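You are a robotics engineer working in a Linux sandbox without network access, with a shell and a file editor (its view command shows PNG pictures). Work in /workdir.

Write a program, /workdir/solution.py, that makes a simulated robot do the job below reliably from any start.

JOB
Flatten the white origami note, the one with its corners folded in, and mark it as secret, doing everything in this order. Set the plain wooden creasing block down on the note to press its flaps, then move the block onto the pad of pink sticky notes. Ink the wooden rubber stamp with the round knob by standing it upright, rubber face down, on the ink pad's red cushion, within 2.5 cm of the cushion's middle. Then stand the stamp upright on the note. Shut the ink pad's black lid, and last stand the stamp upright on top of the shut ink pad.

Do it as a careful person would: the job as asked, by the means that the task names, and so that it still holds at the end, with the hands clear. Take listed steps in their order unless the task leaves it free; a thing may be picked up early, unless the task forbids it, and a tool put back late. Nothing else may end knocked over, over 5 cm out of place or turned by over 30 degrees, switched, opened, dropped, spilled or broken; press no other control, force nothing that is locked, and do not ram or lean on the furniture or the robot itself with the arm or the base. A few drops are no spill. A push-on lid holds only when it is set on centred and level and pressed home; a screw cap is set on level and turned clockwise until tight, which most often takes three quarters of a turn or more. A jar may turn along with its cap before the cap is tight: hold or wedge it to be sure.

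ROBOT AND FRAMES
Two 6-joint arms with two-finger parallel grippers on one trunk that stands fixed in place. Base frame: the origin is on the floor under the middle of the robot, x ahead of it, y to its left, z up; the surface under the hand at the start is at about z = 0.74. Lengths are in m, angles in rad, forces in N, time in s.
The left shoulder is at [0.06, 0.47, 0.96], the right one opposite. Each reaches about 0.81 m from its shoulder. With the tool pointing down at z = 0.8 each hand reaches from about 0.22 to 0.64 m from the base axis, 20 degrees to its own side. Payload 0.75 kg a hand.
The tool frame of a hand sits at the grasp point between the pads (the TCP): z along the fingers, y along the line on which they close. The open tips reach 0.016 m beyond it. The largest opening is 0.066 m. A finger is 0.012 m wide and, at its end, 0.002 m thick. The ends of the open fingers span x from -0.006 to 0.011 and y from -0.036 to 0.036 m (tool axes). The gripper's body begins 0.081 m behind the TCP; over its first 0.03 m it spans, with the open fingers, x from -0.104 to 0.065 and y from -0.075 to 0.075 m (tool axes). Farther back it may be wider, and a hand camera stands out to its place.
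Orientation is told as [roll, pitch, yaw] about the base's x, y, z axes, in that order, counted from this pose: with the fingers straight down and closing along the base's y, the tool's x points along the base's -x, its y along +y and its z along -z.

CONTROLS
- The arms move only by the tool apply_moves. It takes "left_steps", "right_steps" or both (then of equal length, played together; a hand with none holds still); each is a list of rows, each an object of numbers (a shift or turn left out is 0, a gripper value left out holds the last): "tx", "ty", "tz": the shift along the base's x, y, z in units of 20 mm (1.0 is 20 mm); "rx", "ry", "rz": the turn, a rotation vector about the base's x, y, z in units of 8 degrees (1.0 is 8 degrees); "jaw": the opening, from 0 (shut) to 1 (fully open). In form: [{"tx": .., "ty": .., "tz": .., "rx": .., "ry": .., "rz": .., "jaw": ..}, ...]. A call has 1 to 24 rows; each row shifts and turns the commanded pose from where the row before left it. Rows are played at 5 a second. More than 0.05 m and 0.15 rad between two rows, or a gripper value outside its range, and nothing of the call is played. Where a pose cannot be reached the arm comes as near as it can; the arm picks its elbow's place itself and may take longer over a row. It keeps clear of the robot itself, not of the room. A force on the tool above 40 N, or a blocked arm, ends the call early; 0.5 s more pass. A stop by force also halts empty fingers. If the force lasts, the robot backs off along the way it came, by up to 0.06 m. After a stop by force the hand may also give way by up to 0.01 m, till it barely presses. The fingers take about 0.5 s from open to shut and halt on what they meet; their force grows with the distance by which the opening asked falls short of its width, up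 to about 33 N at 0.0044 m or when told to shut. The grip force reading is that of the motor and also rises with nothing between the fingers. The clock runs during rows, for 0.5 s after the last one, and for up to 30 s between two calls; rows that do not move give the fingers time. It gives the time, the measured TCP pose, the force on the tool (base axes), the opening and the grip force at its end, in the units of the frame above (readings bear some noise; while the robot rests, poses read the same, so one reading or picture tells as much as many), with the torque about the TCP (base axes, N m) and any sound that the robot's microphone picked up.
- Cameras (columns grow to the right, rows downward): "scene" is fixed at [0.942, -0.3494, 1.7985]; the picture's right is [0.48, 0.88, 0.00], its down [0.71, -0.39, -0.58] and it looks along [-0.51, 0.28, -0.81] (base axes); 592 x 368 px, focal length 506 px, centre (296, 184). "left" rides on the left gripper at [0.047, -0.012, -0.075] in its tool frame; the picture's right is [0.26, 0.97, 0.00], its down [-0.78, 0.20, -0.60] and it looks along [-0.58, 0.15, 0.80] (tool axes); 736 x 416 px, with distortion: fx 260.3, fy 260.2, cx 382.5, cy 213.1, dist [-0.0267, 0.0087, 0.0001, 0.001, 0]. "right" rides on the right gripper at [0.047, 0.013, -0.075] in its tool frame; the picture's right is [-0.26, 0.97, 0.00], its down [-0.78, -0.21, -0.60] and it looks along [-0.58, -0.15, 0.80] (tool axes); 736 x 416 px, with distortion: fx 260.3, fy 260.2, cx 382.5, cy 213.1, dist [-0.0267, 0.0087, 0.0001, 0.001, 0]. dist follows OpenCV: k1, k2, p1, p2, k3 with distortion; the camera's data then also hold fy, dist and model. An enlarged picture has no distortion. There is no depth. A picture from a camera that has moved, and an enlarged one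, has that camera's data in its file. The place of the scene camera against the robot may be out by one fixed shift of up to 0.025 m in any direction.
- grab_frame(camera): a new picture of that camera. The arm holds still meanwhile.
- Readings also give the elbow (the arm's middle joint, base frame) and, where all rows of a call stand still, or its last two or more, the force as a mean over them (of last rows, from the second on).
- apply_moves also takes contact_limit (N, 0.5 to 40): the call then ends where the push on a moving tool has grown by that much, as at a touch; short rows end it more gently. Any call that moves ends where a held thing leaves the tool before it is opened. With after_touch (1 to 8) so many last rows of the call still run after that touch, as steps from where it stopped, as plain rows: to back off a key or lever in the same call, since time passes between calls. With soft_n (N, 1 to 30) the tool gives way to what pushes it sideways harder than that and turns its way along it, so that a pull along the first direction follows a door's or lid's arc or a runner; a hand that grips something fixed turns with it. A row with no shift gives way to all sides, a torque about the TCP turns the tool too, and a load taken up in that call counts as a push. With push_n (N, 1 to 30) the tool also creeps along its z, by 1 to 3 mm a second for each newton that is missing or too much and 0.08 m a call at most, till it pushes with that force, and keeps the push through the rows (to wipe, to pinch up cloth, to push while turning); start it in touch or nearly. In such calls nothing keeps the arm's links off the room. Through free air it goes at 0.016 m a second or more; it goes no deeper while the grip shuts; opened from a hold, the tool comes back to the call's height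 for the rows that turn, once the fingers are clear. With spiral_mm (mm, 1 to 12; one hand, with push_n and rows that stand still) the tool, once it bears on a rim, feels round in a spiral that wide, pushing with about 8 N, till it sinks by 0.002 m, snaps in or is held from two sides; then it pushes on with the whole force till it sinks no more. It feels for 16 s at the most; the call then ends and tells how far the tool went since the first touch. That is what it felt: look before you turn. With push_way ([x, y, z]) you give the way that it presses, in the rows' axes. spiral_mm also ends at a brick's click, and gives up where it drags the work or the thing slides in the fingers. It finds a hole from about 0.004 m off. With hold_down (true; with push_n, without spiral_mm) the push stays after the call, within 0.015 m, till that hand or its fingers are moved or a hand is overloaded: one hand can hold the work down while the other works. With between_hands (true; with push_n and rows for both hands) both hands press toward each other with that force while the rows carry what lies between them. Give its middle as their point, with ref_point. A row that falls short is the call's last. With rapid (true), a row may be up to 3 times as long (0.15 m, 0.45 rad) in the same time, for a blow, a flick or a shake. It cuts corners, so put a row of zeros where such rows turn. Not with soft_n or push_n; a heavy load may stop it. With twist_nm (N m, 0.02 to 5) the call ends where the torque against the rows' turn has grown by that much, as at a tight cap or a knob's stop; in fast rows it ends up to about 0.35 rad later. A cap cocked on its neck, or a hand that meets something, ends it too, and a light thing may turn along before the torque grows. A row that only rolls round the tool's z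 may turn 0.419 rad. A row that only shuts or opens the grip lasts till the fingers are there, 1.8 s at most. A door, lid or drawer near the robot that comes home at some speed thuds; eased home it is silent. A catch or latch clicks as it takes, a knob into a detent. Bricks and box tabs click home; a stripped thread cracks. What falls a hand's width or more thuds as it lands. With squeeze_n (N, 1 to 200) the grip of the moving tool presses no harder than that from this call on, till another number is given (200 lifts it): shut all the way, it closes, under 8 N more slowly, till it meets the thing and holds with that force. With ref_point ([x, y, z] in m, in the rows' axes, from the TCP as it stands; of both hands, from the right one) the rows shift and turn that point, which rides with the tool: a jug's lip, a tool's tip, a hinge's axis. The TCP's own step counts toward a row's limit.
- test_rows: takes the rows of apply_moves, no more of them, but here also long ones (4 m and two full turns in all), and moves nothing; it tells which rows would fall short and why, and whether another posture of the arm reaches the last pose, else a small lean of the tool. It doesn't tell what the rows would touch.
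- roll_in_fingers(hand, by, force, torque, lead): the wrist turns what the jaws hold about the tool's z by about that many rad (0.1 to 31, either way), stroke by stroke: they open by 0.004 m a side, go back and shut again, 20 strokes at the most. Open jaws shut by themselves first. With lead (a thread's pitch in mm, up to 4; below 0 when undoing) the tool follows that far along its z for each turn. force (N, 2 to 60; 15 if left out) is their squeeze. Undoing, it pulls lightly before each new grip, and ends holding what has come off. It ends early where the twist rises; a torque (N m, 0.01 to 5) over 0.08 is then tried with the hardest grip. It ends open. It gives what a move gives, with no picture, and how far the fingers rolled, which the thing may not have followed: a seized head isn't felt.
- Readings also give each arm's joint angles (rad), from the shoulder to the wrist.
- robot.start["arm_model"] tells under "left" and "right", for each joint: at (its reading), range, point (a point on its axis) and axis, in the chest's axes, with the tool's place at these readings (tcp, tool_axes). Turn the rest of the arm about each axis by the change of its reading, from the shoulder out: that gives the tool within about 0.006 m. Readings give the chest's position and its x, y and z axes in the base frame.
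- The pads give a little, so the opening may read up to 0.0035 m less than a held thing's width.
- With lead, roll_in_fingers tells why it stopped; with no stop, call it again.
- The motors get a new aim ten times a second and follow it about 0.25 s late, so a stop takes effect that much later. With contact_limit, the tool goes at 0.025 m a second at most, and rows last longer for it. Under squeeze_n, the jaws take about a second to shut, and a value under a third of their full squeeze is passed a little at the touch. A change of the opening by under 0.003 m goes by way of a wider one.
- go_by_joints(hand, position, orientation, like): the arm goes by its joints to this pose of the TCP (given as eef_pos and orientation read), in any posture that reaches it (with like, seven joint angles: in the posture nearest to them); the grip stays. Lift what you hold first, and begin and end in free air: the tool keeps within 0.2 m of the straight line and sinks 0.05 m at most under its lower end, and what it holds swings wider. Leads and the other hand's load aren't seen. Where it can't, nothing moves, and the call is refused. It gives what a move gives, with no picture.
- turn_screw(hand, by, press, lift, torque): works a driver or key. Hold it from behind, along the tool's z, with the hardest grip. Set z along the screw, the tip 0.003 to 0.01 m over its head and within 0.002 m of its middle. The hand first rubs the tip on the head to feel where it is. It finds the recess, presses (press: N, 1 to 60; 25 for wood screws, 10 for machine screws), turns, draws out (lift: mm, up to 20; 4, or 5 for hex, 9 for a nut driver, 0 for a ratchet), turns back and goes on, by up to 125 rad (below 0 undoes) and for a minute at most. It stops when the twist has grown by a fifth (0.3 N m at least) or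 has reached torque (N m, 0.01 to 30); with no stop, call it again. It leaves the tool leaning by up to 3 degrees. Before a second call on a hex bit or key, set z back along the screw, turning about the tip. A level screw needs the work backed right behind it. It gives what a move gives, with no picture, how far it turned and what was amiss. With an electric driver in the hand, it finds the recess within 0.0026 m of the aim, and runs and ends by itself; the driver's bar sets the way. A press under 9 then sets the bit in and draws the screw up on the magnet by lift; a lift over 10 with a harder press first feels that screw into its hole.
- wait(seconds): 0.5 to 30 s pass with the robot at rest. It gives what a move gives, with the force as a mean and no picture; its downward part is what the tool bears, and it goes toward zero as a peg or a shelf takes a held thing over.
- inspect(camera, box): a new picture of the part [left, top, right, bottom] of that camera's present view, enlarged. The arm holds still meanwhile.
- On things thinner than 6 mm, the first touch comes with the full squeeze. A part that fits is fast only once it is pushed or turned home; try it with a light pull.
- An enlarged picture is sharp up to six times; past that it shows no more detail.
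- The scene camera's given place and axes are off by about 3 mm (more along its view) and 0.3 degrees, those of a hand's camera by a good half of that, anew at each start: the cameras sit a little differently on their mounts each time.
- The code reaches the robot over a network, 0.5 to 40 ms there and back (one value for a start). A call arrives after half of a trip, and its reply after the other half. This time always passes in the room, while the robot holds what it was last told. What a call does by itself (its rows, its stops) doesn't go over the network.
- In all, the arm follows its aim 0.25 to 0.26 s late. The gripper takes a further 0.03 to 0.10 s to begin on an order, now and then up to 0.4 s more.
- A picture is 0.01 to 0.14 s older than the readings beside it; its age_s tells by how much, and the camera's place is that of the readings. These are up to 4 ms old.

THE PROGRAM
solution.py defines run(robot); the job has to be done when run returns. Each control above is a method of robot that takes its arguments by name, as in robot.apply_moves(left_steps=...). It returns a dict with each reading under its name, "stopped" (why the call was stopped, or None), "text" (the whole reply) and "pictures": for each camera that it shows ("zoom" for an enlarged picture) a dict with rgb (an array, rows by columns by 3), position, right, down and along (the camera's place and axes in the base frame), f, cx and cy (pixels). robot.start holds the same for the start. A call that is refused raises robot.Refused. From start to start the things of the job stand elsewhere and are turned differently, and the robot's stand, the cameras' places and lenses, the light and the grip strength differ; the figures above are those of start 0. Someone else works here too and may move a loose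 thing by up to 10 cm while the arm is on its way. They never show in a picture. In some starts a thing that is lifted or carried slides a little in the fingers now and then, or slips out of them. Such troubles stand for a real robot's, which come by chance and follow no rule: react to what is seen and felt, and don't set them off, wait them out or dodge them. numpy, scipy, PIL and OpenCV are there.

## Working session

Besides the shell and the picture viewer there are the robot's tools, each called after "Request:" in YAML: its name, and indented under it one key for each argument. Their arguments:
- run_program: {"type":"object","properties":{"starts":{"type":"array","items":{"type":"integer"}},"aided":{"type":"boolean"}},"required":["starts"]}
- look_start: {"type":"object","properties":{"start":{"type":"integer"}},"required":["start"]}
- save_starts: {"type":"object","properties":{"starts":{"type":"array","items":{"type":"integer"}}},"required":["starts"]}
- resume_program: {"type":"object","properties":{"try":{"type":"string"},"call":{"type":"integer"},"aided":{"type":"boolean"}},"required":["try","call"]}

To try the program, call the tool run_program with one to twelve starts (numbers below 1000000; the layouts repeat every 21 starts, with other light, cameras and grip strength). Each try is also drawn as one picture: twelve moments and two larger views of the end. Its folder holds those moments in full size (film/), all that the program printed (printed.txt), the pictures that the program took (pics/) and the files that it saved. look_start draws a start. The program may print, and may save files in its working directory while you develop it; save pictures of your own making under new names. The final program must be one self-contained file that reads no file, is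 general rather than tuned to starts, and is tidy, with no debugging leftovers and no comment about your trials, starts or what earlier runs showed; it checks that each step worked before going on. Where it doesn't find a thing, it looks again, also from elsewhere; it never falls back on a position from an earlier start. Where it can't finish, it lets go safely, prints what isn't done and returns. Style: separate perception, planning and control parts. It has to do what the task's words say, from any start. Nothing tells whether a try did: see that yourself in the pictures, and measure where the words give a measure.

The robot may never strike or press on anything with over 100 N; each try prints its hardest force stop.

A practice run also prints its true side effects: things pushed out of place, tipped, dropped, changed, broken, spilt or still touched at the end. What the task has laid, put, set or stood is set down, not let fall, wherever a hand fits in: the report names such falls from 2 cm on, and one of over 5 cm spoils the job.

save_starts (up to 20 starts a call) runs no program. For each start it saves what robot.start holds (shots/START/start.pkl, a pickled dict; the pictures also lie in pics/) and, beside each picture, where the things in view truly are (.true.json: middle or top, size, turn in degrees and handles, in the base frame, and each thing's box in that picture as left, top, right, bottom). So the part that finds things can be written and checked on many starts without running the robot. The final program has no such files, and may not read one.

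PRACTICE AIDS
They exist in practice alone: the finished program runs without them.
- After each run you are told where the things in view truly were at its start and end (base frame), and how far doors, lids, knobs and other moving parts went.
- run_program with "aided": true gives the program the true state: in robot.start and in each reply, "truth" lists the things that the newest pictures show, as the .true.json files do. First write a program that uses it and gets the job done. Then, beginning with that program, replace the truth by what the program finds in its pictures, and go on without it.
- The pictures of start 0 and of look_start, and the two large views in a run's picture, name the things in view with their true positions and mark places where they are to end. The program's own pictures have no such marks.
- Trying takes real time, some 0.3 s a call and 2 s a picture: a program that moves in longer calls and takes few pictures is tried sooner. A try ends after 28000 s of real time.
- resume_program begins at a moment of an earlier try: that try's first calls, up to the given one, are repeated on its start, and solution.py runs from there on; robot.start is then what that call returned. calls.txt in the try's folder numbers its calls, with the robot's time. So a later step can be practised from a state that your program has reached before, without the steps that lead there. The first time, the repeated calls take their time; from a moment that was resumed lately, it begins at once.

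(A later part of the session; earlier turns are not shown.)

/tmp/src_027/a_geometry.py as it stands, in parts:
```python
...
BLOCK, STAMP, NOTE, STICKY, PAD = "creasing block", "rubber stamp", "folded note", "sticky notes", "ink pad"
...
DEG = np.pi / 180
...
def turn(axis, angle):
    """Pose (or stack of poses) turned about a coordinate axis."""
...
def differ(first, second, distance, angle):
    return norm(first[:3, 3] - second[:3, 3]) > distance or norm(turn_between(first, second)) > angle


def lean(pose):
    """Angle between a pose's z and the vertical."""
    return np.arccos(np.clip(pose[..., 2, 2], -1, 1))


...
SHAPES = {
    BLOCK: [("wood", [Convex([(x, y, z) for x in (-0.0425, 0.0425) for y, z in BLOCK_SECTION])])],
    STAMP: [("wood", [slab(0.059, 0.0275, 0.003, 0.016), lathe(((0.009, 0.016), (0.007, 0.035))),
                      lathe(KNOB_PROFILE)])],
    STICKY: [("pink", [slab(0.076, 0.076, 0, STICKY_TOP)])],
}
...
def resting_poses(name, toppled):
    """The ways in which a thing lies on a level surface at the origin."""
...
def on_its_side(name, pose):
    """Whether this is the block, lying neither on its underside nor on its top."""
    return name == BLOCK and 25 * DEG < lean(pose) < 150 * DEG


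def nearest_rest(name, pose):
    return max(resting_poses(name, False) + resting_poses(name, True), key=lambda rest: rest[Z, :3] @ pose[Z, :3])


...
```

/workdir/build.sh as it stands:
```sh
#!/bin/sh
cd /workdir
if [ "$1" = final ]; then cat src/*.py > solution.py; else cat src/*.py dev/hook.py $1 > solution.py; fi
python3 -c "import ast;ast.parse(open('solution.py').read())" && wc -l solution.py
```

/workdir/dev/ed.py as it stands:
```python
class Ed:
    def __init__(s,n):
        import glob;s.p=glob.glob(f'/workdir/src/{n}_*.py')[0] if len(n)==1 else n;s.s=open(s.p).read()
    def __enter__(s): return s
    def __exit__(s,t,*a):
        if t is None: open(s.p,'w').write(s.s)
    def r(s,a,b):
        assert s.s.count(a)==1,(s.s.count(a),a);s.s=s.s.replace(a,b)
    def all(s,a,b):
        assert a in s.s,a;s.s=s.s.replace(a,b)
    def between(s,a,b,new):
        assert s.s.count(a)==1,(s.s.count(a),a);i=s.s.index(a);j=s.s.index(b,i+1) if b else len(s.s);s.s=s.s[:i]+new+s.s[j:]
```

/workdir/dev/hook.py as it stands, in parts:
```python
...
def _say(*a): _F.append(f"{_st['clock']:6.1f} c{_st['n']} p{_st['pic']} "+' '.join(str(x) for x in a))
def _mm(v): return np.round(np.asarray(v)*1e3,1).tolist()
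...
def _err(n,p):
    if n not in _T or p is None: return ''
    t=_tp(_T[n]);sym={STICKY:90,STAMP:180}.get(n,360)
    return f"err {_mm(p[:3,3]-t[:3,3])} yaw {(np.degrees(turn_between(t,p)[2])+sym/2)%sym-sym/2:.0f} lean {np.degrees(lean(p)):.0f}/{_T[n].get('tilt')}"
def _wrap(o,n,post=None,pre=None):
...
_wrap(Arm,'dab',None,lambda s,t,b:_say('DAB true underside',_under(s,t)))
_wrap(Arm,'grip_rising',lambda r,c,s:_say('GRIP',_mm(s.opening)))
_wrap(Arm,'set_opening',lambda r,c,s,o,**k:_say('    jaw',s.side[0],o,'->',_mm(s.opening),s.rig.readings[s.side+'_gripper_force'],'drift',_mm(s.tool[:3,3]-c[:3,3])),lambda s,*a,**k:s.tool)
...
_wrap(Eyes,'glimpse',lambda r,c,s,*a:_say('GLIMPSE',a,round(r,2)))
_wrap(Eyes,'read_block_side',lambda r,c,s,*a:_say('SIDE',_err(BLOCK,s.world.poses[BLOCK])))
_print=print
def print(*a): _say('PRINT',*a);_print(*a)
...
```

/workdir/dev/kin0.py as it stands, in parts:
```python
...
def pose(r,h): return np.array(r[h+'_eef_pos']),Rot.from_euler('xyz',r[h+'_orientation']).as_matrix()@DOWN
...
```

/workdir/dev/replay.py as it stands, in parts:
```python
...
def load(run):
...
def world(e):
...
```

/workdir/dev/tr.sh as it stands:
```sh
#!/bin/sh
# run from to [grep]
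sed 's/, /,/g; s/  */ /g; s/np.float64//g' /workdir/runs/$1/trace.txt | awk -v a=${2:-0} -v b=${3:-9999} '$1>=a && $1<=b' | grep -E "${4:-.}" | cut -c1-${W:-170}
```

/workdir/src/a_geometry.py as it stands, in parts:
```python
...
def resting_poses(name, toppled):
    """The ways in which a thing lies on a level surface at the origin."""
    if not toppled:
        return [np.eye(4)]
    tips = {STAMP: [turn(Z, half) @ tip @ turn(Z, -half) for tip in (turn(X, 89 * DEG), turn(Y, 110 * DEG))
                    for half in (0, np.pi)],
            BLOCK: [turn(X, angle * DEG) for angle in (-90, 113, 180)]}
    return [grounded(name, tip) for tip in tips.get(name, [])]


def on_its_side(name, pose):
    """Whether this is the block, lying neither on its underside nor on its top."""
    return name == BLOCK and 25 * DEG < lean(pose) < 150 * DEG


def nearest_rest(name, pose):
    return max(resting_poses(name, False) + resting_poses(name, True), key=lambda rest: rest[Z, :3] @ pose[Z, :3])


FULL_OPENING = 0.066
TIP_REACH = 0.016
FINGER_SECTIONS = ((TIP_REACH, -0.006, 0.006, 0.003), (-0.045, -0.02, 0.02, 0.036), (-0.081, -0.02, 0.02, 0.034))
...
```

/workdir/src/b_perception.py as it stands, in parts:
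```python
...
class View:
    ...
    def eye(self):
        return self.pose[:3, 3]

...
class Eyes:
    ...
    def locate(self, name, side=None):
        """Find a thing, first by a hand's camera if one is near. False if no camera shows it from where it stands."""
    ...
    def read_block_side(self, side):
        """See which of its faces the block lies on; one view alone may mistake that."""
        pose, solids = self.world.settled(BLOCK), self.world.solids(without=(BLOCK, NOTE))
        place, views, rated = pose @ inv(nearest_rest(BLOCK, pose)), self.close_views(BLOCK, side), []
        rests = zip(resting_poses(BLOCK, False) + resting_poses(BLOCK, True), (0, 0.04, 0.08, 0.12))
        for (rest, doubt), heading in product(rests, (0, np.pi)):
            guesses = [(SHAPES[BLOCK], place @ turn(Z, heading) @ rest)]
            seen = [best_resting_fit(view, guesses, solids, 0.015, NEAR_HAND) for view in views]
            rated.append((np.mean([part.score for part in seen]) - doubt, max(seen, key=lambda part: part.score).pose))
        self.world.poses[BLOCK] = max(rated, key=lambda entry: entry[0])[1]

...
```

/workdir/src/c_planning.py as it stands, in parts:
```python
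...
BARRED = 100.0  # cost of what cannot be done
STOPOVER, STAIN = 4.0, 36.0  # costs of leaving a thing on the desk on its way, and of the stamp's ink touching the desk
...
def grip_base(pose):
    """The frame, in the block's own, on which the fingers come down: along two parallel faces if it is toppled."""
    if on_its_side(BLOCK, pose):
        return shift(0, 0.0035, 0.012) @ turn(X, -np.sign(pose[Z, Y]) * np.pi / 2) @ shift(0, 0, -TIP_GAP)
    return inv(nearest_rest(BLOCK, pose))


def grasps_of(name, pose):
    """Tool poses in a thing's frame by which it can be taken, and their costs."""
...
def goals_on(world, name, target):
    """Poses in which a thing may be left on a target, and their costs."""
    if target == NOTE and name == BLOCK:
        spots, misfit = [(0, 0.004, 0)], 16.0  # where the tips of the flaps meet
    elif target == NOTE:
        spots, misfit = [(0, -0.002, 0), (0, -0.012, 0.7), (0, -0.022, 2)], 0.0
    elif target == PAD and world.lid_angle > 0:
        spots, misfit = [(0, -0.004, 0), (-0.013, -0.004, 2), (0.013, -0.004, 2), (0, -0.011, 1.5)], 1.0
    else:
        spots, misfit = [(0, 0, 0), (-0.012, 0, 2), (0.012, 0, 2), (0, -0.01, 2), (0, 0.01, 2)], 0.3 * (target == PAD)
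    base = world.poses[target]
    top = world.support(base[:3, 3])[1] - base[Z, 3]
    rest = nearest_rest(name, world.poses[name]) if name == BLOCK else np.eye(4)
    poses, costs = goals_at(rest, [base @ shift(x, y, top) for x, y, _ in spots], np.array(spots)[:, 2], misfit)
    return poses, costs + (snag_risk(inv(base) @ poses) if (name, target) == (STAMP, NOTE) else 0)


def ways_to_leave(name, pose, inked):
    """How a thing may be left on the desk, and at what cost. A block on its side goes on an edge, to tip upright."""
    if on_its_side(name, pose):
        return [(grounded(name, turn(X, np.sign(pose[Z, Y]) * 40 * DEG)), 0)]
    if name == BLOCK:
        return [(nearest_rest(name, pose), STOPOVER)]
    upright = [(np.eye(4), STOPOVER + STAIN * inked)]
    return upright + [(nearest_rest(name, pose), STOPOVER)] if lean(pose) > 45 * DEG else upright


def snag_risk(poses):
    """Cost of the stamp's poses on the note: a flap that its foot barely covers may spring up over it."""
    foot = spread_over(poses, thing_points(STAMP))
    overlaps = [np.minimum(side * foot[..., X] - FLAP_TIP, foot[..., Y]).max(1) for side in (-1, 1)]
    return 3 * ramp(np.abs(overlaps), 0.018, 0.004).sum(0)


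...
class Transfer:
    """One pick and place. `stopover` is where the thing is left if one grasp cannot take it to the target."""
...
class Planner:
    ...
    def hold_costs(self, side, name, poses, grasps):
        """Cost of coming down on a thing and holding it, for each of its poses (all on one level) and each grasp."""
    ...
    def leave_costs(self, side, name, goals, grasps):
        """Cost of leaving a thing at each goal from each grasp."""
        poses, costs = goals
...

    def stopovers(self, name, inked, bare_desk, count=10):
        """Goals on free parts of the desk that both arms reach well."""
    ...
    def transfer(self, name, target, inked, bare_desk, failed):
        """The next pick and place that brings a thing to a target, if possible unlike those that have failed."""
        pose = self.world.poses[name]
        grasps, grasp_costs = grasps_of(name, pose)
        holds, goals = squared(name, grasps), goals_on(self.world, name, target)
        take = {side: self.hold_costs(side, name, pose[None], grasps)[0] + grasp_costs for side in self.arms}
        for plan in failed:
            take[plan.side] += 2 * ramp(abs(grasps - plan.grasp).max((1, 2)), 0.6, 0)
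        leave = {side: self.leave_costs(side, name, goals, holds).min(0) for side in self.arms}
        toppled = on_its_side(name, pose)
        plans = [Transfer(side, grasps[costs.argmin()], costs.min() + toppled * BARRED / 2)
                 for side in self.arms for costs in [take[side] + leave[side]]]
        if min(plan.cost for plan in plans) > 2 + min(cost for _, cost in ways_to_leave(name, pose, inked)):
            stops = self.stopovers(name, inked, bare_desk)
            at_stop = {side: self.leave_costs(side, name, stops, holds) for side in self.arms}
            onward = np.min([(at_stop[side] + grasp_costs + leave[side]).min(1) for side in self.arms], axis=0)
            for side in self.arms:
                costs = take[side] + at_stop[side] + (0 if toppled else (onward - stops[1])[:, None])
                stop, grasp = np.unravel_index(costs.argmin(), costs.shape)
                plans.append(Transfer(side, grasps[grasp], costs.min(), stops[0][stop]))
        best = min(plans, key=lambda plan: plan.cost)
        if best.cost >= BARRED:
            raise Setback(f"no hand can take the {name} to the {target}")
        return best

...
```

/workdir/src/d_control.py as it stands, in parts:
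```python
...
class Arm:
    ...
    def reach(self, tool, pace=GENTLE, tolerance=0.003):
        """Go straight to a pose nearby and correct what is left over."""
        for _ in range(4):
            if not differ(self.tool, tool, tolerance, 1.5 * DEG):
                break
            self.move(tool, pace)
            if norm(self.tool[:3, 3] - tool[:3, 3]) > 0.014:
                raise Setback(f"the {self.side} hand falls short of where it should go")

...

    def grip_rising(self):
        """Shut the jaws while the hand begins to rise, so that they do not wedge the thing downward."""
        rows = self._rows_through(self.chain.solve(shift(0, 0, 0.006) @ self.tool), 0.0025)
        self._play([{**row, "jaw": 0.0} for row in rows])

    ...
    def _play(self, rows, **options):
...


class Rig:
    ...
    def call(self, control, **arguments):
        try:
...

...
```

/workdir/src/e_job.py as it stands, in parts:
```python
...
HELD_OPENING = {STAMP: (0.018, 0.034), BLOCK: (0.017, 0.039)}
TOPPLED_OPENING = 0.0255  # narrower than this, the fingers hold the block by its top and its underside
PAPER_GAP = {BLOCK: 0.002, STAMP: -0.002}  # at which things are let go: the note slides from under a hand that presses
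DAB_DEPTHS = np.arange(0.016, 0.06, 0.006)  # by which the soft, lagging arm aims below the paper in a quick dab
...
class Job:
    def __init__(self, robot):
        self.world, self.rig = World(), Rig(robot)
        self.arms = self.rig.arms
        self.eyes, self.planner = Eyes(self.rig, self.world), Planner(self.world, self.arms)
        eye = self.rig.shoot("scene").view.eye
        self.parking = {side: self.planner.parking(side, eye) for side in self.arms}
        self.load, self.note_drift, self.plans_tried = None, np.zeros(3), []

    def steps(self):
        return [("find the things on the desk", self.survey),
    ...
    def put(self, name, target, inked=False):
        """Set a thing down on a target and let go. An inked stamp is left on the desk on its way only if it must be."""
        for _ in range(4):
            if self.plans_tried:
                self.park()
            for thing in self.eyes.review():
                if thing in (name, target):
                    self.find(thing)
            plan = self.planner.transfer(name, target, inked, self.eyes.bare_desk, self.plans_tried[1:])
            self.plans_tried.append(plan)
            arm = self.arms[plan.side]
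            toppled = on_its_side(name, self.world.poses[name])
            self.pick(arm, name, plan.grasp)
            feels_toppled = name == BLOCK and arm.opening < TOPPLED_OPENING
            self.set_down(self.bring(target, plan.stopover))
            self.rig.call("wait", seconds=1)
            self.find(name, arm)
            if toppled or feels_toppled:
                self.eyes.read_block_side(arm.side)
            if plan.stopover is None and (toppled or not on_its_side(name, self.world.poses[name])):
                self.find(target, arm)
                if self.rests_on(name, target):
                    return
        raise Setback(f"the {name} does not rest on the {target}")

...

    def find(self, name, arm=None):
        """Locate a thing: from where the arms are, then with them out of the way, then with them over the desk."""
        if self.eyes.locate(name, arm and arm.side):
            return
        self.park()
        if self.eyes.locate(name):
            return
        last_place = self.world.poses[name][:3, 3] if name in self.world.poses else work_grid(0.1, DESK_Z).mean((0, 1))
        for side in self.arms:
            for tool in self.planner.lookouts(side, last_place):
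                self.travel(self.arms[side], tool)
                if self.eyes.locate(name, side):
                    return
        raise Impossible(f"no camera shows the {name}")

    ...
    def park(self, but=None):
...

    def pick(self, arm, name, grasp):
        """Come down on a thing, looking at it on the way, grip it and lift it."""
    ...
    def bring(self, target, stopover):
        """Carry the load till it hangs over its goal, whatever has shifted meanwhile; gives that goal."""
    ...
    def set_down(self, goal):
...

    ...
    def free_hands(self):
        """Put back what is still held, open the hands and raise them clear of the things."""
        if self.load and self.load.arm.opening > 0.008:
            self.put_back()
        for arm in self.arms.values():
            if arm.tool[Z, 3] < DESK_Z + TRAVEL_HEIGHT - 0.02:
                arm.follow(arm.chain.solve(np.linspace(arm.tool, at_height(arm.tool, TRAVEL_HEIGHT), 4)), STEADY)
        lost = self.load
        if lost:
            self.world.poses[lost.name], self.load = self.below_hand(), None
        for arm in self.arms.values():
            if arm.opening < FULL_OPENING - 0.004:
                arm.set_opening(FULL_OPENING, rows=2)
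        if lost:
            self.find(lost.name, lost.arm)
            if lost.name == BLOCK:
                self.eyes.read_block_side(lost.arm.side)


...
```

View /workdir/dev/v/m2.png

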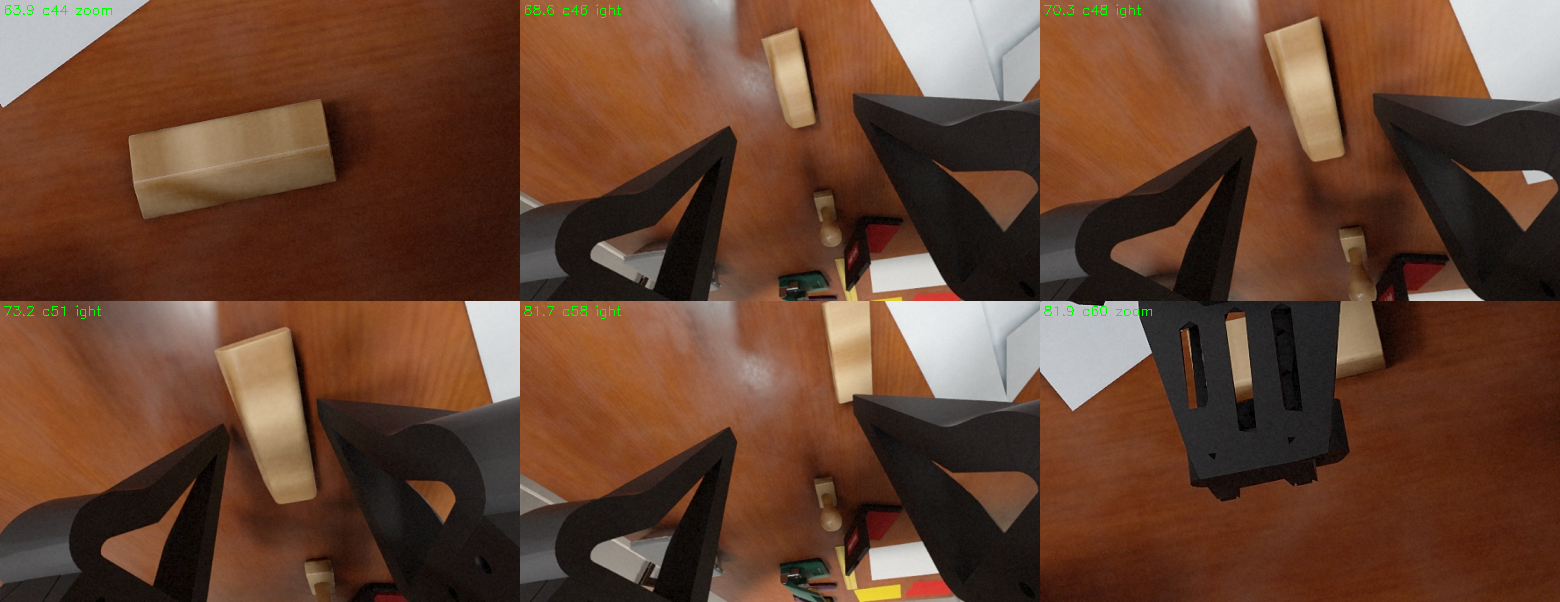

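View /workdir/dev/v/m1.png

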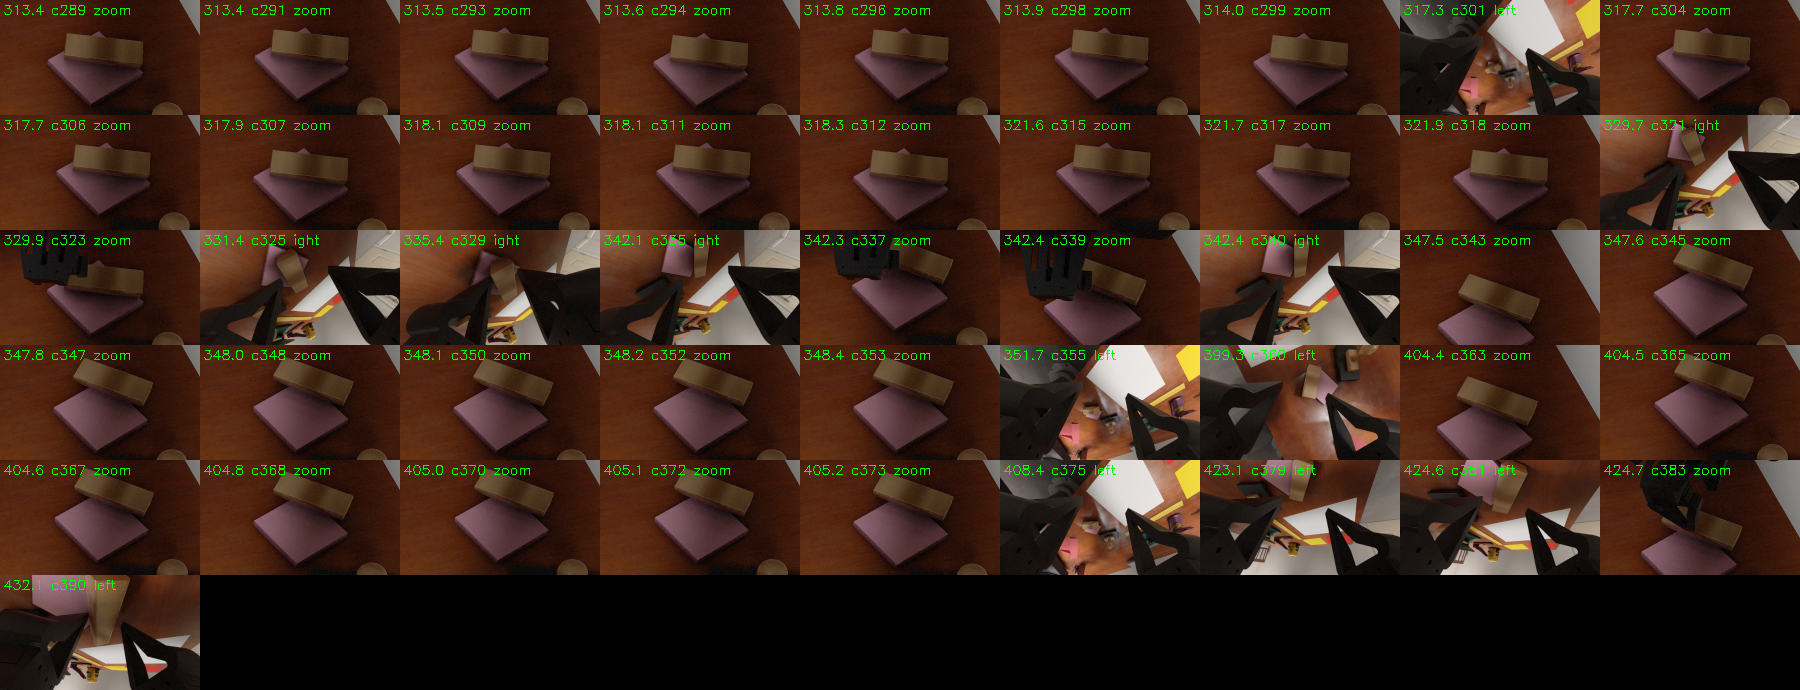

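```bash
cd /workdir; cp solution.py dev/final_029.py; cat > solution.py <<'E'
def show(tag, r, robot):
    g = robot.grab_frame(camera="right")
    print(tag, r["right_opening"], r["right_gripper_force"], r["right_eef_pos"], r.get("stopped"),
          [(t["centre"], t["tilt"], t["yaw"]) for t in g["truth"] if t["name"] == "creasing block"])
def run(robot):
    show("now", robot.start, robot)
    show("later", robot.wait(seconds=1), robot)
E
```

```text
(no output)
```

Request:
resume_program:
  try: "030_start121"
  call: 53
  aided: true

```text
start 121: the program ran to its end; ended at 77 s after 3 calls; force stops 0; side effects: creasing block is still touched; picture: runs/031_start121/film.png
truly, at the start (base frame, m): creasing block middle [0.484, -0.252, 0.752], turned 49.0 degrees; folded note middle [0.283, -0.17, 0.744], its own corners [[0.296, -0.138, 0.761], [0.279, -0.204, 0.76], [0.257, -0.308, 0.752], [0.327, -0.037, 0.751]], 58% lying open; sticky notes middle [0.474, 0.062, 0.745], turned -112.0 degrees; rubber stamp middle [0.547, -0.142, 0.777], turned -135.0 degrees; ink pad middle [0.576, -0.002, 0.746], turned -155.0 degrees; ink pad lid middle [0.598, -0.047, 0.784], turned to 100.1 degrees (shut 0.0, open 178.0); pencil middle [0.367, -0.452, 0.827], turned -134.0 degrees; colored pencil middle [0.361, -0.458, 0.826], turned -135.0 degrees; colored pencil middle [0.355, -0.463, 0.827], turned -136.0 degrees; pencil pot middle [0.348, -0.445, 0.788], turned -135.0 degrees; eraser middle [0.319, -0.478, 0.749], turned -79.0 degrees; tape spool middle [0.298, -0.526, 0.784], turned -65.0 degrees; tape roll middle [0.296, -0.522, 0.783], turned -65.0 degrees; tape dispenser middle [0.297, -0.525, 0.768], turned -65.0 degrees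; letter sheet middle [0.633, 0.251, 0.74], its own corners [[0.601, 0.425, 0.74], [0.457, 0.264, 0.74], [0.664, 0.077, 0.74], [0.809, 0.238, 0.74]], 100% lying open; pen cap middle [0.251, -0.521, 0.745], turned 157.0 degrees
truly, at the end (base frame, m): creasing block middle [0.413, -0.288, 0.756], turned 45.0 degrees; folded note middle [0.283, -0.17, 0.744], its own corners [[0.296, -0.138, 0.761], [0.279, -0.204, 0.76], [0.257, -0.308, 0.752], [0.327, -0.037, 0.751]], 58% lying open; sticky notes middle [0.474, 0.062, 0.745], turned -112.0 degrees; rubber stamp middle [0.547, -0.142, 0.777], turned -135.0 degrees; ink pad middle [0.576, -0.002, 0.746], turned -155.0 degrees; ink pad lid middle [0.598, -0.047, 0.784], turned to 100.1 degrees (shut 0.0, open 178.0); pencil pot middle [0.348, -0.445, 0.788], turned -135.0 degrees; letter sheet middle [0.633, 0.251, 0.74], its own corners [[0.601, 0.425, 0.74], [0.457, 0.264, 0.74], [0.664, 0.077, 0.74], [0.809, 0.238, 0.74]], 100% lying open
truly, parts that move: ink pad lid turns from 0 (shut) to 178 (open) degrees: 100.1 at the start, 100.1 to 100.1 on the way, 100.1 at the end; crayon case lid turns from 0 (shut) to 115 (open) degrees: -0 at the start, -0 to -0 on the way, -0 at the end
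now 0.03 32.8 [0.4101, -0.2868, 0.7681] None [([0.413, -0.288, 0.755], 7, 45.0)]
later 0.03 33.0 [0.4102, -0.2868, 0.7684] None [([0.413, -0.288, 0.756], 7, 45.0)]
```

```bash
cd /workdir; cat > solution.py <<'E'
SQ = 200
def show(tag, r, robot):
    g = robot.grab_frame(camera="right")
    print(tag, r["clock"], r["right_opening"], r["right_gripper_force"], r["right_eef_pos"], r.get("stopped"),
          [(t["centre"], t["tilt"], t["yaw"]) for t in g["truth"] if t["name"] == "creasing block"])
def run(robot):
    show("grip", robot.apply_moves(right_steps=[{"tz": .15, "jaw": 0}] * 4, squeeze_n=SQ), robot)
    show("lift", robot.apply_moves(right_steps=[{"tz": .33}] * 6), robot)
    show("side", robot.apply_moves(right_steps=[{"ty": .33}] * 8), robot)
    show("later", robot.wait(seconds=1), robot)
E
```

```text
(no output)
```

Request:
resume_program:
  try: "030_start121"
  call: 52
  aided: true

```text
start 121: the program ran to its end; ended at 81 s after 8 calls; force stops 0; side effects: creasing block tipped; picture: runs/032_start121/film.png
truly, at the start (base frame, m): creasing block middle [0.484, -0.252, 0.752], turned 49.0 degrees; folded note middle [0.283, -0.17, 0.744], its own corners [[0.296, -0.138, 0.761], [0.279, -0.204, 0.76], [0.257, -0.308, 0.752], [0.327, -0.037, 0.751]], 58% lying open; sticky notes middle [0.474, 0.062, 0.745], turned -112.0 degrees; rubber stamp middle [0.547, -0.142, 0.777], turned -135.0 degrees; ink pad middle [0.576, -0.002, 0.746], turned -155.0 degrees; ink pad lid middle [0.598, -0.047, 0.784], turned to 100.1 degrees (shut 0.0, open 178.0); pencil middle [0.367, -0.452, 0.827], turned -134.0 degrees; colored pencil middle [0.361, -0.458, 0.826], turned -135.0 degrees; colored pencil middle [0.355,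 -0.463, 0.827], turned -136.0 degrees; pencil pot middle [0.348, -0.445, 0.788], turned -135.0 degrees; eraser middle [0.319, -0.478, 0.749], turned -79.0 degrees; tape spool middle [0.298, -0.526, 0.784], turned -65.0 degrees; tape roll middle [0.296, -0.522, 0.783], turned -65.0 degrees; tape dispenser middle [0.297, -0.525, 0.768], turned -65.0 degrees; letter sheet middle [0.633, 0.251, 0.74], its own corners [[0.601, 0.425, 0.74], [0.457, 0.264, 0.74], [0.664, 0.077, 0.74], [0.809, 0.238, 0.74]], 100% lying open; pen cap middle [0.251, -0.521, 0.745], turned 157.0 degrees
truly, at the end (base frame, m): creasing block middle [0.367, -0.246, 0.752], turned 43.0 degrees; folded note middle [0.283, -0.17, 0.744], its own corners [[0.296, -0.138, 0.761], [0.279, -0.204, 0.76], [0.257, -0.308, 0.752], [0.327, -0.037, 0.751]], 58% lying open; sticky notes middle [0.474, 0.062, 0.745], turned -112.0 degrees; rubber stamp middle [0.547, -0.142, 0.777], turned -135.0 degrees; ink pad middle [0.576, -0.002, 0.746], turned -155.0 degrees; ink pad lid middle [0.598, -0.047, 0.784], turned to 100.1 degrees (shut 0.0, open 178.0); pencil pot middle [0.348, -0.445, 0.788], turned -135.0 degrees; letter sheet middle [0.633, 0.251, 0.74], its own corners [[0.601, 0.425, 0.74], [0.457, 0.264, 0.74], [0.664, 0.077, 0.74], [0.809, 0.238, 0.74]], 100% lying open
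truly, parts that move: ink pad lid turns from 0 (shut) to 178 (open) degrees: 100.1 at the start, 100.1 to 100.1 on the way, 100.1 at the end; crayon case lid turns from 0 (shut) to 115 (open) degrees: -0 at the start, -0 to -0 on the way, -0 at the end
grip 75.9 0.0305 33.0 [0.408, -0.2881, 0.7639] None [([0.411, -0.289, 0.753], 3, 46.0)]
lift 77.6 0.0297 32.8 [0.4031, -0.2905, 0.7984] None [([0.406, -0.292, 0.786], 8, 45.0)]
side 79.5 0.0 25.9 [0.4101, -0.2551, 0.8101] stopped in row 7 (right hand): the held thing left the tool; the commanded pose is now the measured one [([0.367, -0.246, 0.752], 180, 43.0)]
later 81.0 0.0 25.5 [0.4096, -0.2558, 0.8098] None [([0.367, -0.246, 0.752], 180, 43.0)]
```

```bash
cd /workdir; sed -i 's/^SQ = 200/SQ = 10/' solution.py
```

```text
(no output)
```

Request:
resume_program:
  try: "030_start121"
  call: 52
  aided: true

```text
start 121: the program ran to its end; ended at 81 s after 8 calls; force stops 0; side effects: creasing block is still touched; picture: runs/033_start121/film.png
truly, at the start (base frame, m): creasing block middle [0.484, -0.252, 0.752], turned 49.0 degrees; folded note middle [0.283, -0.17, 0.744], its own corners [[0.296, -0.138, 0.761], [0.279, -0.204, 0.76], [0.257, -0.308, 0.752], [0.327, -0.037, 0.751]], 58% lying open; sticky notes middle [0.474, 0.062, 0.745], turned -112.0 degrees; rubber stamp middle [0.547, -0.142, 0.777], turned -135.0 degrees; ink pad middle [0.576, -0.002, 0.746], turned -155.0 degrees; ink pad lid middle [0.598, -0.047, 0.784], turned to 100.1 degrees (shut 0.0, open 178.0); pencil middle [0.367, -0.452, 0.827], turned -134.0 degrees; colored pencil middle [0.361, -0.458, 0.826], turned -135.0 degrees; colored pencil middle [0.355, -0.463, 0.827], turned -136.0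 degrees; pencil pot middle [0.348, -0.445, 0.788], turned -135.0 degrees; eraser middle [0.319, -0.478, 0.749], turned -79.0 degrees; tape spool middle [0.298, -0.526, 0.784], turned -65.0 degrees; tape roll middle [0.296, -0.522, 0.783], turned -65.0 degrees; tape dispenser middle [0.297, -0.525, 0.768], turned -65.0 degrees; letter sheet middle [0.633, 0.251, 0.74], its own corners [[0.601, 0.425, 0.74], [0.457, 0.264, 0.74], [0.664, 0.077, 0.74], [0.809, 0.238, 0.74]], 100% lying open; pen cap middle [0.251, -0.521, 0.745], turned 157.0 degrees
truly, at the end (base frame, m): creasing block middle [0.413, -0.238, 0.801], turned 45.0 degrees; folded note middle [0.283, -0.17, 0.744], its own corners [[0.296, -0.138, 0.761], [0.279, -0.204, 0.76], [0.257, -0.308, 0.752], [0.327, -0.037, 0.751]], 58% lying open; sticky notes middle [0.474, 0.062, 0.745], turned -112.0 degrees; rubber stamp middle [0.547, -0.142, 0.777], turned -135.0 degrees; ink pad middle [0.576, -0.002, 0.746], turned -155.0 degrees; ink pad lid middle [0.598, -0.047, 0.784], turned to 100.1 degrees (shut 0.0, open 178.0); pencil pot middle [0.348, -0.445, 0.788], turned -135.0 degrees; letter sheet middle [0.633, 0.251, 0.74], its own corners [[0.601, 0.425, 0.74], [0.457, 0.264, 0.74], [0.664, 0.077, 0.74], [0.809, 0.238, 0.74]], 100% lying open
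truly, parts that move: ink pad lid turns from 0 (shut) to 178 (open) degrees: 100.1 at the start, 100.1 to 100.1 on the way, 100.1 at the end
grip 75.9 0.0318 8.9 [0.4058, -0.2889, 0.7624] None [([0.408, -0.289, 0.752], 1, 45.0)]
lift 77.6 0.0315 8.5 [0.4033, -0.2904, 0.798] None [([0.406, -0.291, 0.787], 2, 45.0)]
side 79.7 0.0315 8.4 [0.4097, -0.2377, 0.8117] None [([0.413, -0.238, 0.801], 2, 45.0)]
later 81.2 0.0315 8.0 [0.4101, -0.237, 0.8117] None [([0.413, -0.238, 0.801], 2, 45.0)]
```

```bash
cd /workdir; cp -r src /tmp/src_029; cp -r src dev/src_029; cat > /tmp/e.py <<'E'
import sys; sys.path.insert(0,'dev')
from ed import Ed
with Ed('a') as e:
    e.r('''BLOCK: [turn(X, angle * DEG) for angle in (-90, 113, 180)]}''','''BLOCK: [turn(axis, angle * DEG) for axis, angle in ((X, -90), (X, 113), (X, 180), (Y, -90), (Y, 90))]}''')
    e.between('def on_its_side(','def nearest_rest','''def on_its_side(name, pose):
    """Whether this is the block, lying on one of its two narrow long faces."""
    return name == BLOCK and abs(pose[Z, Y]) > 0.5


def overturned(name, pose):
    """Whether this is the block, lying so that one grasp cannot set it upright."""
    return on_its_side(name, pose) or name == BLOCK and lean(pose) > 135 * DEG


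''')
with Ed('b') as e:
    e.between('        rests = zip(resting_poses(BLOCK, False)','            guesses = [(SHAPES[BLOCK]','''        for rest, heading in product(resting_poses(BLOCK, False) + resting_poses(BLOCK, True), (0, np.pi)):
''')
    e.r('''            rated.append((np.mean([part.score for part in seen]) - doubt, max(seen, key=lambda part: part.score).pose))
''','''            doubt = 0.03 * (lean(rest) > 0) + 0.03 * differ(guesses[0][1], pose, 0.02, 25 * DEG)
            rated.append((np.mean([part.score for part in seen]) - doubt, max(seen, key=lambda part: part.score).pose))
''')
with Ed('c') as e:
    e.r('''along two parallel faces if it is toppled."""''','''along two parallel faces if it is on its side."""''')
    e.r('''    return inv(nearest_rest(BLOCK, pose))
''','''    return inv(nearest_rest(BLOCK, pose)) if overturned(BLOCK, pose) else np.eye(4)
''')
    e.r('''nearest_rest(name, world.poses[name]) if name == BLOCK else np.eye(4)''','''nearest_rest(name, world.poses[name]) if overturned(name, world.poses[name]) else np.eye(4)''')
    e.between('def ways_to_leave(','def snag_risk(','''def ways_to_leave(name, pose, inked):
    """How a thing may be left on the desk, and at what cost. An overturned block comes upright by way of its end."""
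    if overturned(name, pose):
        return [(rest, 0) for rest in resting_poses(name, True) if not overturned(name, rest)]
    upright = [(np.eye(4), STOPOVER + STAIN * inked)]
    return upright + [(nearest_rest(name, pose), STOPOVER)] if lean(pose) > 45 * DEG else upright


''')
    e.between('        toppled = on_its_side(name, pose)\n        plans','        best = min(plans, key','''        plans = [Transfer(side, grasps[costs.argmin()], costs.min() + overturned(name, pose) * 0.7 * BARRED)
                 for side in self.arms for costs in [take[side] + leave[side]]]
        if min(plan.cost for plan in plans) > 2 + min(cost for _, cost in ways_to_leave(name, pose, inked)):
            stops, stop_costs = self.stopovers(name, inked, bare_desk)
            at_stop = {side: self.leave_costs(side, name, (stops, stop_costs), holds) for side in self.arms}
            if overturned(name, pose):
                regrasps, regrasp_costs = grasps_of(name, stops[0])
                onward = [self.hold_costs(side, name, stops, regrasps) + regrasp_costs for side in self.arms]
            else:
                onward = [at_stop[side] - stop_costs[:, None] + grasp_costs + leave[side] for side in self.arms]
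            for side in self.arms:
                costs = take[side] + at_stop[side] + np.min(onward, axis=(0, 2))[:, None]
                stop, grasp = np.unravel_index(costs.argmin(), costs.shape)
                plans.append(Transfer(side, grasps[grasp], costs.min(), stops[stop]))
''')
with Ed('d') as e:
    e.r('def grip_rising(self):','def grip_rising(self, squeeze):')
    e.r('''self._play([{**row, "jaw": 0.0} for row in rows])''','''self._play([{**row, "jaw": 0.0} for row in rows], squeeze_n=squeeze)''')
with Ed('e') as e:
    e.r('''TOPPLED_OPENING = 0.0255  # narrower than this, the fingers hold the block by its top and its underside
''','''SQUEEZE = {STAMP: 200, BLOCK: 12}  # N; the block tapers, so a hard grip would force it out of the fingers
''')
    e.r('''        self.load, self.note_drift, self.plans_tried = None, np.zeros(3), []
''','''        self.load, self.note_drift, self.plans_tried = None, np.zeros(3), []
        self.block_has_fallen = False
''')
    e.r('''        for _ in range(4):
            if self.plans_tried''','''        for _ in range(6):
            if self.plans_tried''')
    e.between('            toppled = on_its_side(name, self.world.poses[name])','                self.find(target, arm)','''            self.pick(arm, name, plan.grasp)
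            was_overturned = overturned(name, self.load.origin)
            self.set_down(self.bring(target, plan.stopover))
            self.rig.call("wait", seconds=1)
            self.find(name, arm)
            if plan.stopover is None and (was_overturned or not overturned(name, self.world.poses[name])):
''')
    e.between('    def find(self, name, arm=None):','        last_place =','''    def find(self, name, arm=None):
        """Locate a thing; of a block that has fallen, a hand nearby also checks which face is up."""
        if not self.eyes.locate(name, arm and arm.side):
            self.look_around(name)
        elif name == BLOCK and self.block_has_fallen and arm:
            self.eyes.read_block_side(arm.side)

    def look_around(self, name):
        """Locate a thing with the arms out of the way, or else with them over the desk."""
        self.park()
        if self.eyes.locate(name):
            return
''')
    e.r('''            self.find(lost.name, lost.arm)
            if lost.name == BLOCK:
                self.eyes.read_block_side(lost.arm.side)
''','''            self.block_has_fallen |= lost.name == BLOCK
            self.find(lost.name, lost.arm)
''')
with Ed('dev/hook.py') as e:
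    e.r("lambda r,c,s:_say('GRIP',_mm(s.opening))","lambda r,c,s,*a:_say('GRIP',_mm(s.opening))")
    e.r("_wrap(Eyes,'read_block_side',lambda r,c,s,*a:_say('SIDE',_err(BLOCK,s.world.poses[BLOCK])))",
        "_wrap(globals(),'best_resting_fit',lambda r,c,*a,**k:_st.setdefault('fits',[]).append(r.score))\n_wrap(Eyes,'read_block_side',lambda r,c,s,*a:_say('SIDE',_err(BLOCK,s.world.poses[BLOCK]).split(']')[-1],[' '.join(f'{x*100:.0f}' for x in row) for row in np.reshape(_st['fits'],(6,2,2)).max(1).T]),lambda *a:_st.update(fits=[]))")
E
python3 /tmp/e.py; cat > dev/x_fell.py <<'E'
_steps=Job.steps
def _st2(s):
    s.block_has_fallen=True
    return _steps(s)[:3]
Job.steps=_st2
E
./build.sh dev/x_fell.py
```

```text
1998 solution.py
```

Request:
resume_program:
  try: "030_start121"
  call: 57
  aided: true

```text
start 121: the program ran to its end; ended at 217 s after 61 calls; force stops 0; side effects: creasing block tipped; creasing block was dropped, not set down; picture: runs/034_start121/film.png
truly, at the start (base frame, m): creasing block middle [0.484, -0.252, 0.752], turned 49.0 degrees; folded note middle [0.283, -0.17, 0.744], its own corners [[0.296, -0.138, 0.761], [0.279, -0.204, 0.76], [0.257, -0.308, 0.752], [0.327, -0.037, 0.751]], 58% lying open; sticky notes middle [0.474, 0.062, 0.745], turned -112.0 degrees; rubber stamp middle [0.547, -0.142, 0.777], turned -135.0 degrees; ink pad middle [0.576, -0.002, 0.746], turned -155.0 degrees; ink pad lid middle [0.598, -0.047, 0.784], turned to 100.1 degrees (shut 0.0, open 178.0); pencil middle [0.367, -0.452, 0.827], turned -134.0 degrees; colored pencil middle [0.361, -0.458, 0.826], turned -135.0 degrees; colored pencil middle [0.355, -0.463, 0.827], turned -136.0 degrees; pencil pot middle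 [0.348, -0.445, 0.788], turned -135.0 degrees; eraser middle [0.319, -0.478, 0.749], turned -79.0 degrees; tape spool middle [0.298, -0.526, 0.784], turned -65.0 degrees; tape roll middle [0.296, -0.522, 0.783], turned -65.0 degrees; tape dispenser middle [0.297, -0.525, 0.768], turned -65.0 degrees; letter sheet middle [0.633, 0.251, 0.74], its own corners [[0.601, 0.425, 0.74], [0.457, 0.264, 0.74], [0.664, 0.077, 0.74], [0.809, 0.238, 0.74]], 100% lying open; pen cap middle [0.251, -0.521, 0.745], turned 157.0 degrees
truly, at the end (base frame, m): creasing block middle [0.435, -0.309, 0.752], turned 45.0 degrees; folded note middle [0.283, -0.17, 0.744], its own corners [[0.296, -0.138, 0.761], [0.279, -0.204, 0.76], [0.257, -0.308, 0.752], [0.327, -0.037, 0.751]], 58% lying open; sticky notes middle [0.474, 0.062, 0.745], turned -112.0 degrees; rubber stamp middle [0.547, -0.142, 0.777], turned -135.0 degrees; ink pad middle [0.576, -0.002, 0.746], turned -155.0 degrees; ink pad lid middle [0.598, -0.047, 0.784], turned to 100.1 degrees (shut 0.0, open 178.0); pencil pot middle [0.348, -0.445, 0.788], turned -135.0 degrees; letter sheet middle [0.633, 0.251, 0.74], its own corners [[0.601, 0.425, 0.74], [0.457, 0.264, 0.74], [0.664, 0.077, 0.74], [0.809, 0.238, 0.74]], 100% lying open
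truly, parts that move: ink pad lid turns from 0 (shut) to 178 (open) degrees: 100.1 at the start, 100.1 to 100.1 on the way, 100.1 at the end; crayon case lid turns from 0 (shut) to 115 (open) degrees: -0 at the start, -0 to -0 on the way, -0 at the end
Trying again, as the creasing block has moved.
Trying again, as the creasing block has moved.
Traceback (most recent call last):
  File "solution.py", line 1989, in run
    try: _run(robot)
         ~~~~^^^^^^^
  File "solution.py", line 1900, in run
    job.persist(remaining[0][1])
    ~~~~~~~~~~~^^^^^^^^^^^^^^^^^
  File "solution.py", line 1628, in persist
    return step()
  File "solution.py", line 1669, in put
    self.pick(arm, name, plan.grasp)
    ~~~~~~~~~^^^^^^^^^^^^^^^^^^^^^^^
  File "solution.py", line 1788, in pick
    arm.grip_rising()
    ~~~~~~~~~~~~~~~^^
  File "solution.py", line 1930, in g
    t=_tm.process_time();r=f(*a,**k);_st['dt']=_tm.process_time()-t
                           ~^^^^^^^^
TypeError: Arm.grip_rising() missing 1 required positional argument: 'squeeze'
```

```bash
cd /workdir; dev/tr.sh 034_start121 0 999 'MOVED|EVENT|LETGO|PLAN|PRINT|HOOK|SIDE|GRIP|borne|find_in|END'
```

```text
 123.1 c31 p22 PLAN creasing block -> folded note right cost 0.0 tilt 0 side 0 x0 
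 132.1 c36 p26 SIDE yaw -0 lean 180/180 ['52 42 54 52 0 0','106 66 96 110 55 73']
 132.1 c36 p26 PRINT Trying again,as the creasing block has moved.
 135.7 c39 p28 PLAN creasing block -> folded note right cost 4.1 tilt 150 side -0 x0 STOPOVER [350.0,108.0]
 171.1 c44 p32 SIDE yaw 0 lean 180/180 ['88 76 86 91 20 10','102 71 92 109 52 55']
 171.1 c44 p32 PRINT Trying again,as the creasing block has moved.
 174.9 c47 p34 PLAN creasing block -> folded note right cost 4.1 tilt 150 side 0 x0 STOPOVER [350.0,108.0]
 210.1 c52 p38 SIDE yaw 0 lean 180/180 ['86 76 85 89 24 20','103 73 89 110 54 56']
 212.1 c57 p42 SIDE yaw 0 lean 180/180 ['94 78 93 90 13 20','102 76 87 110 31 32']
 216.9 c61 p43 PRINT Traceback (most recent call last):
 216.9 c61 p43 END cpu 135 282 MB
```

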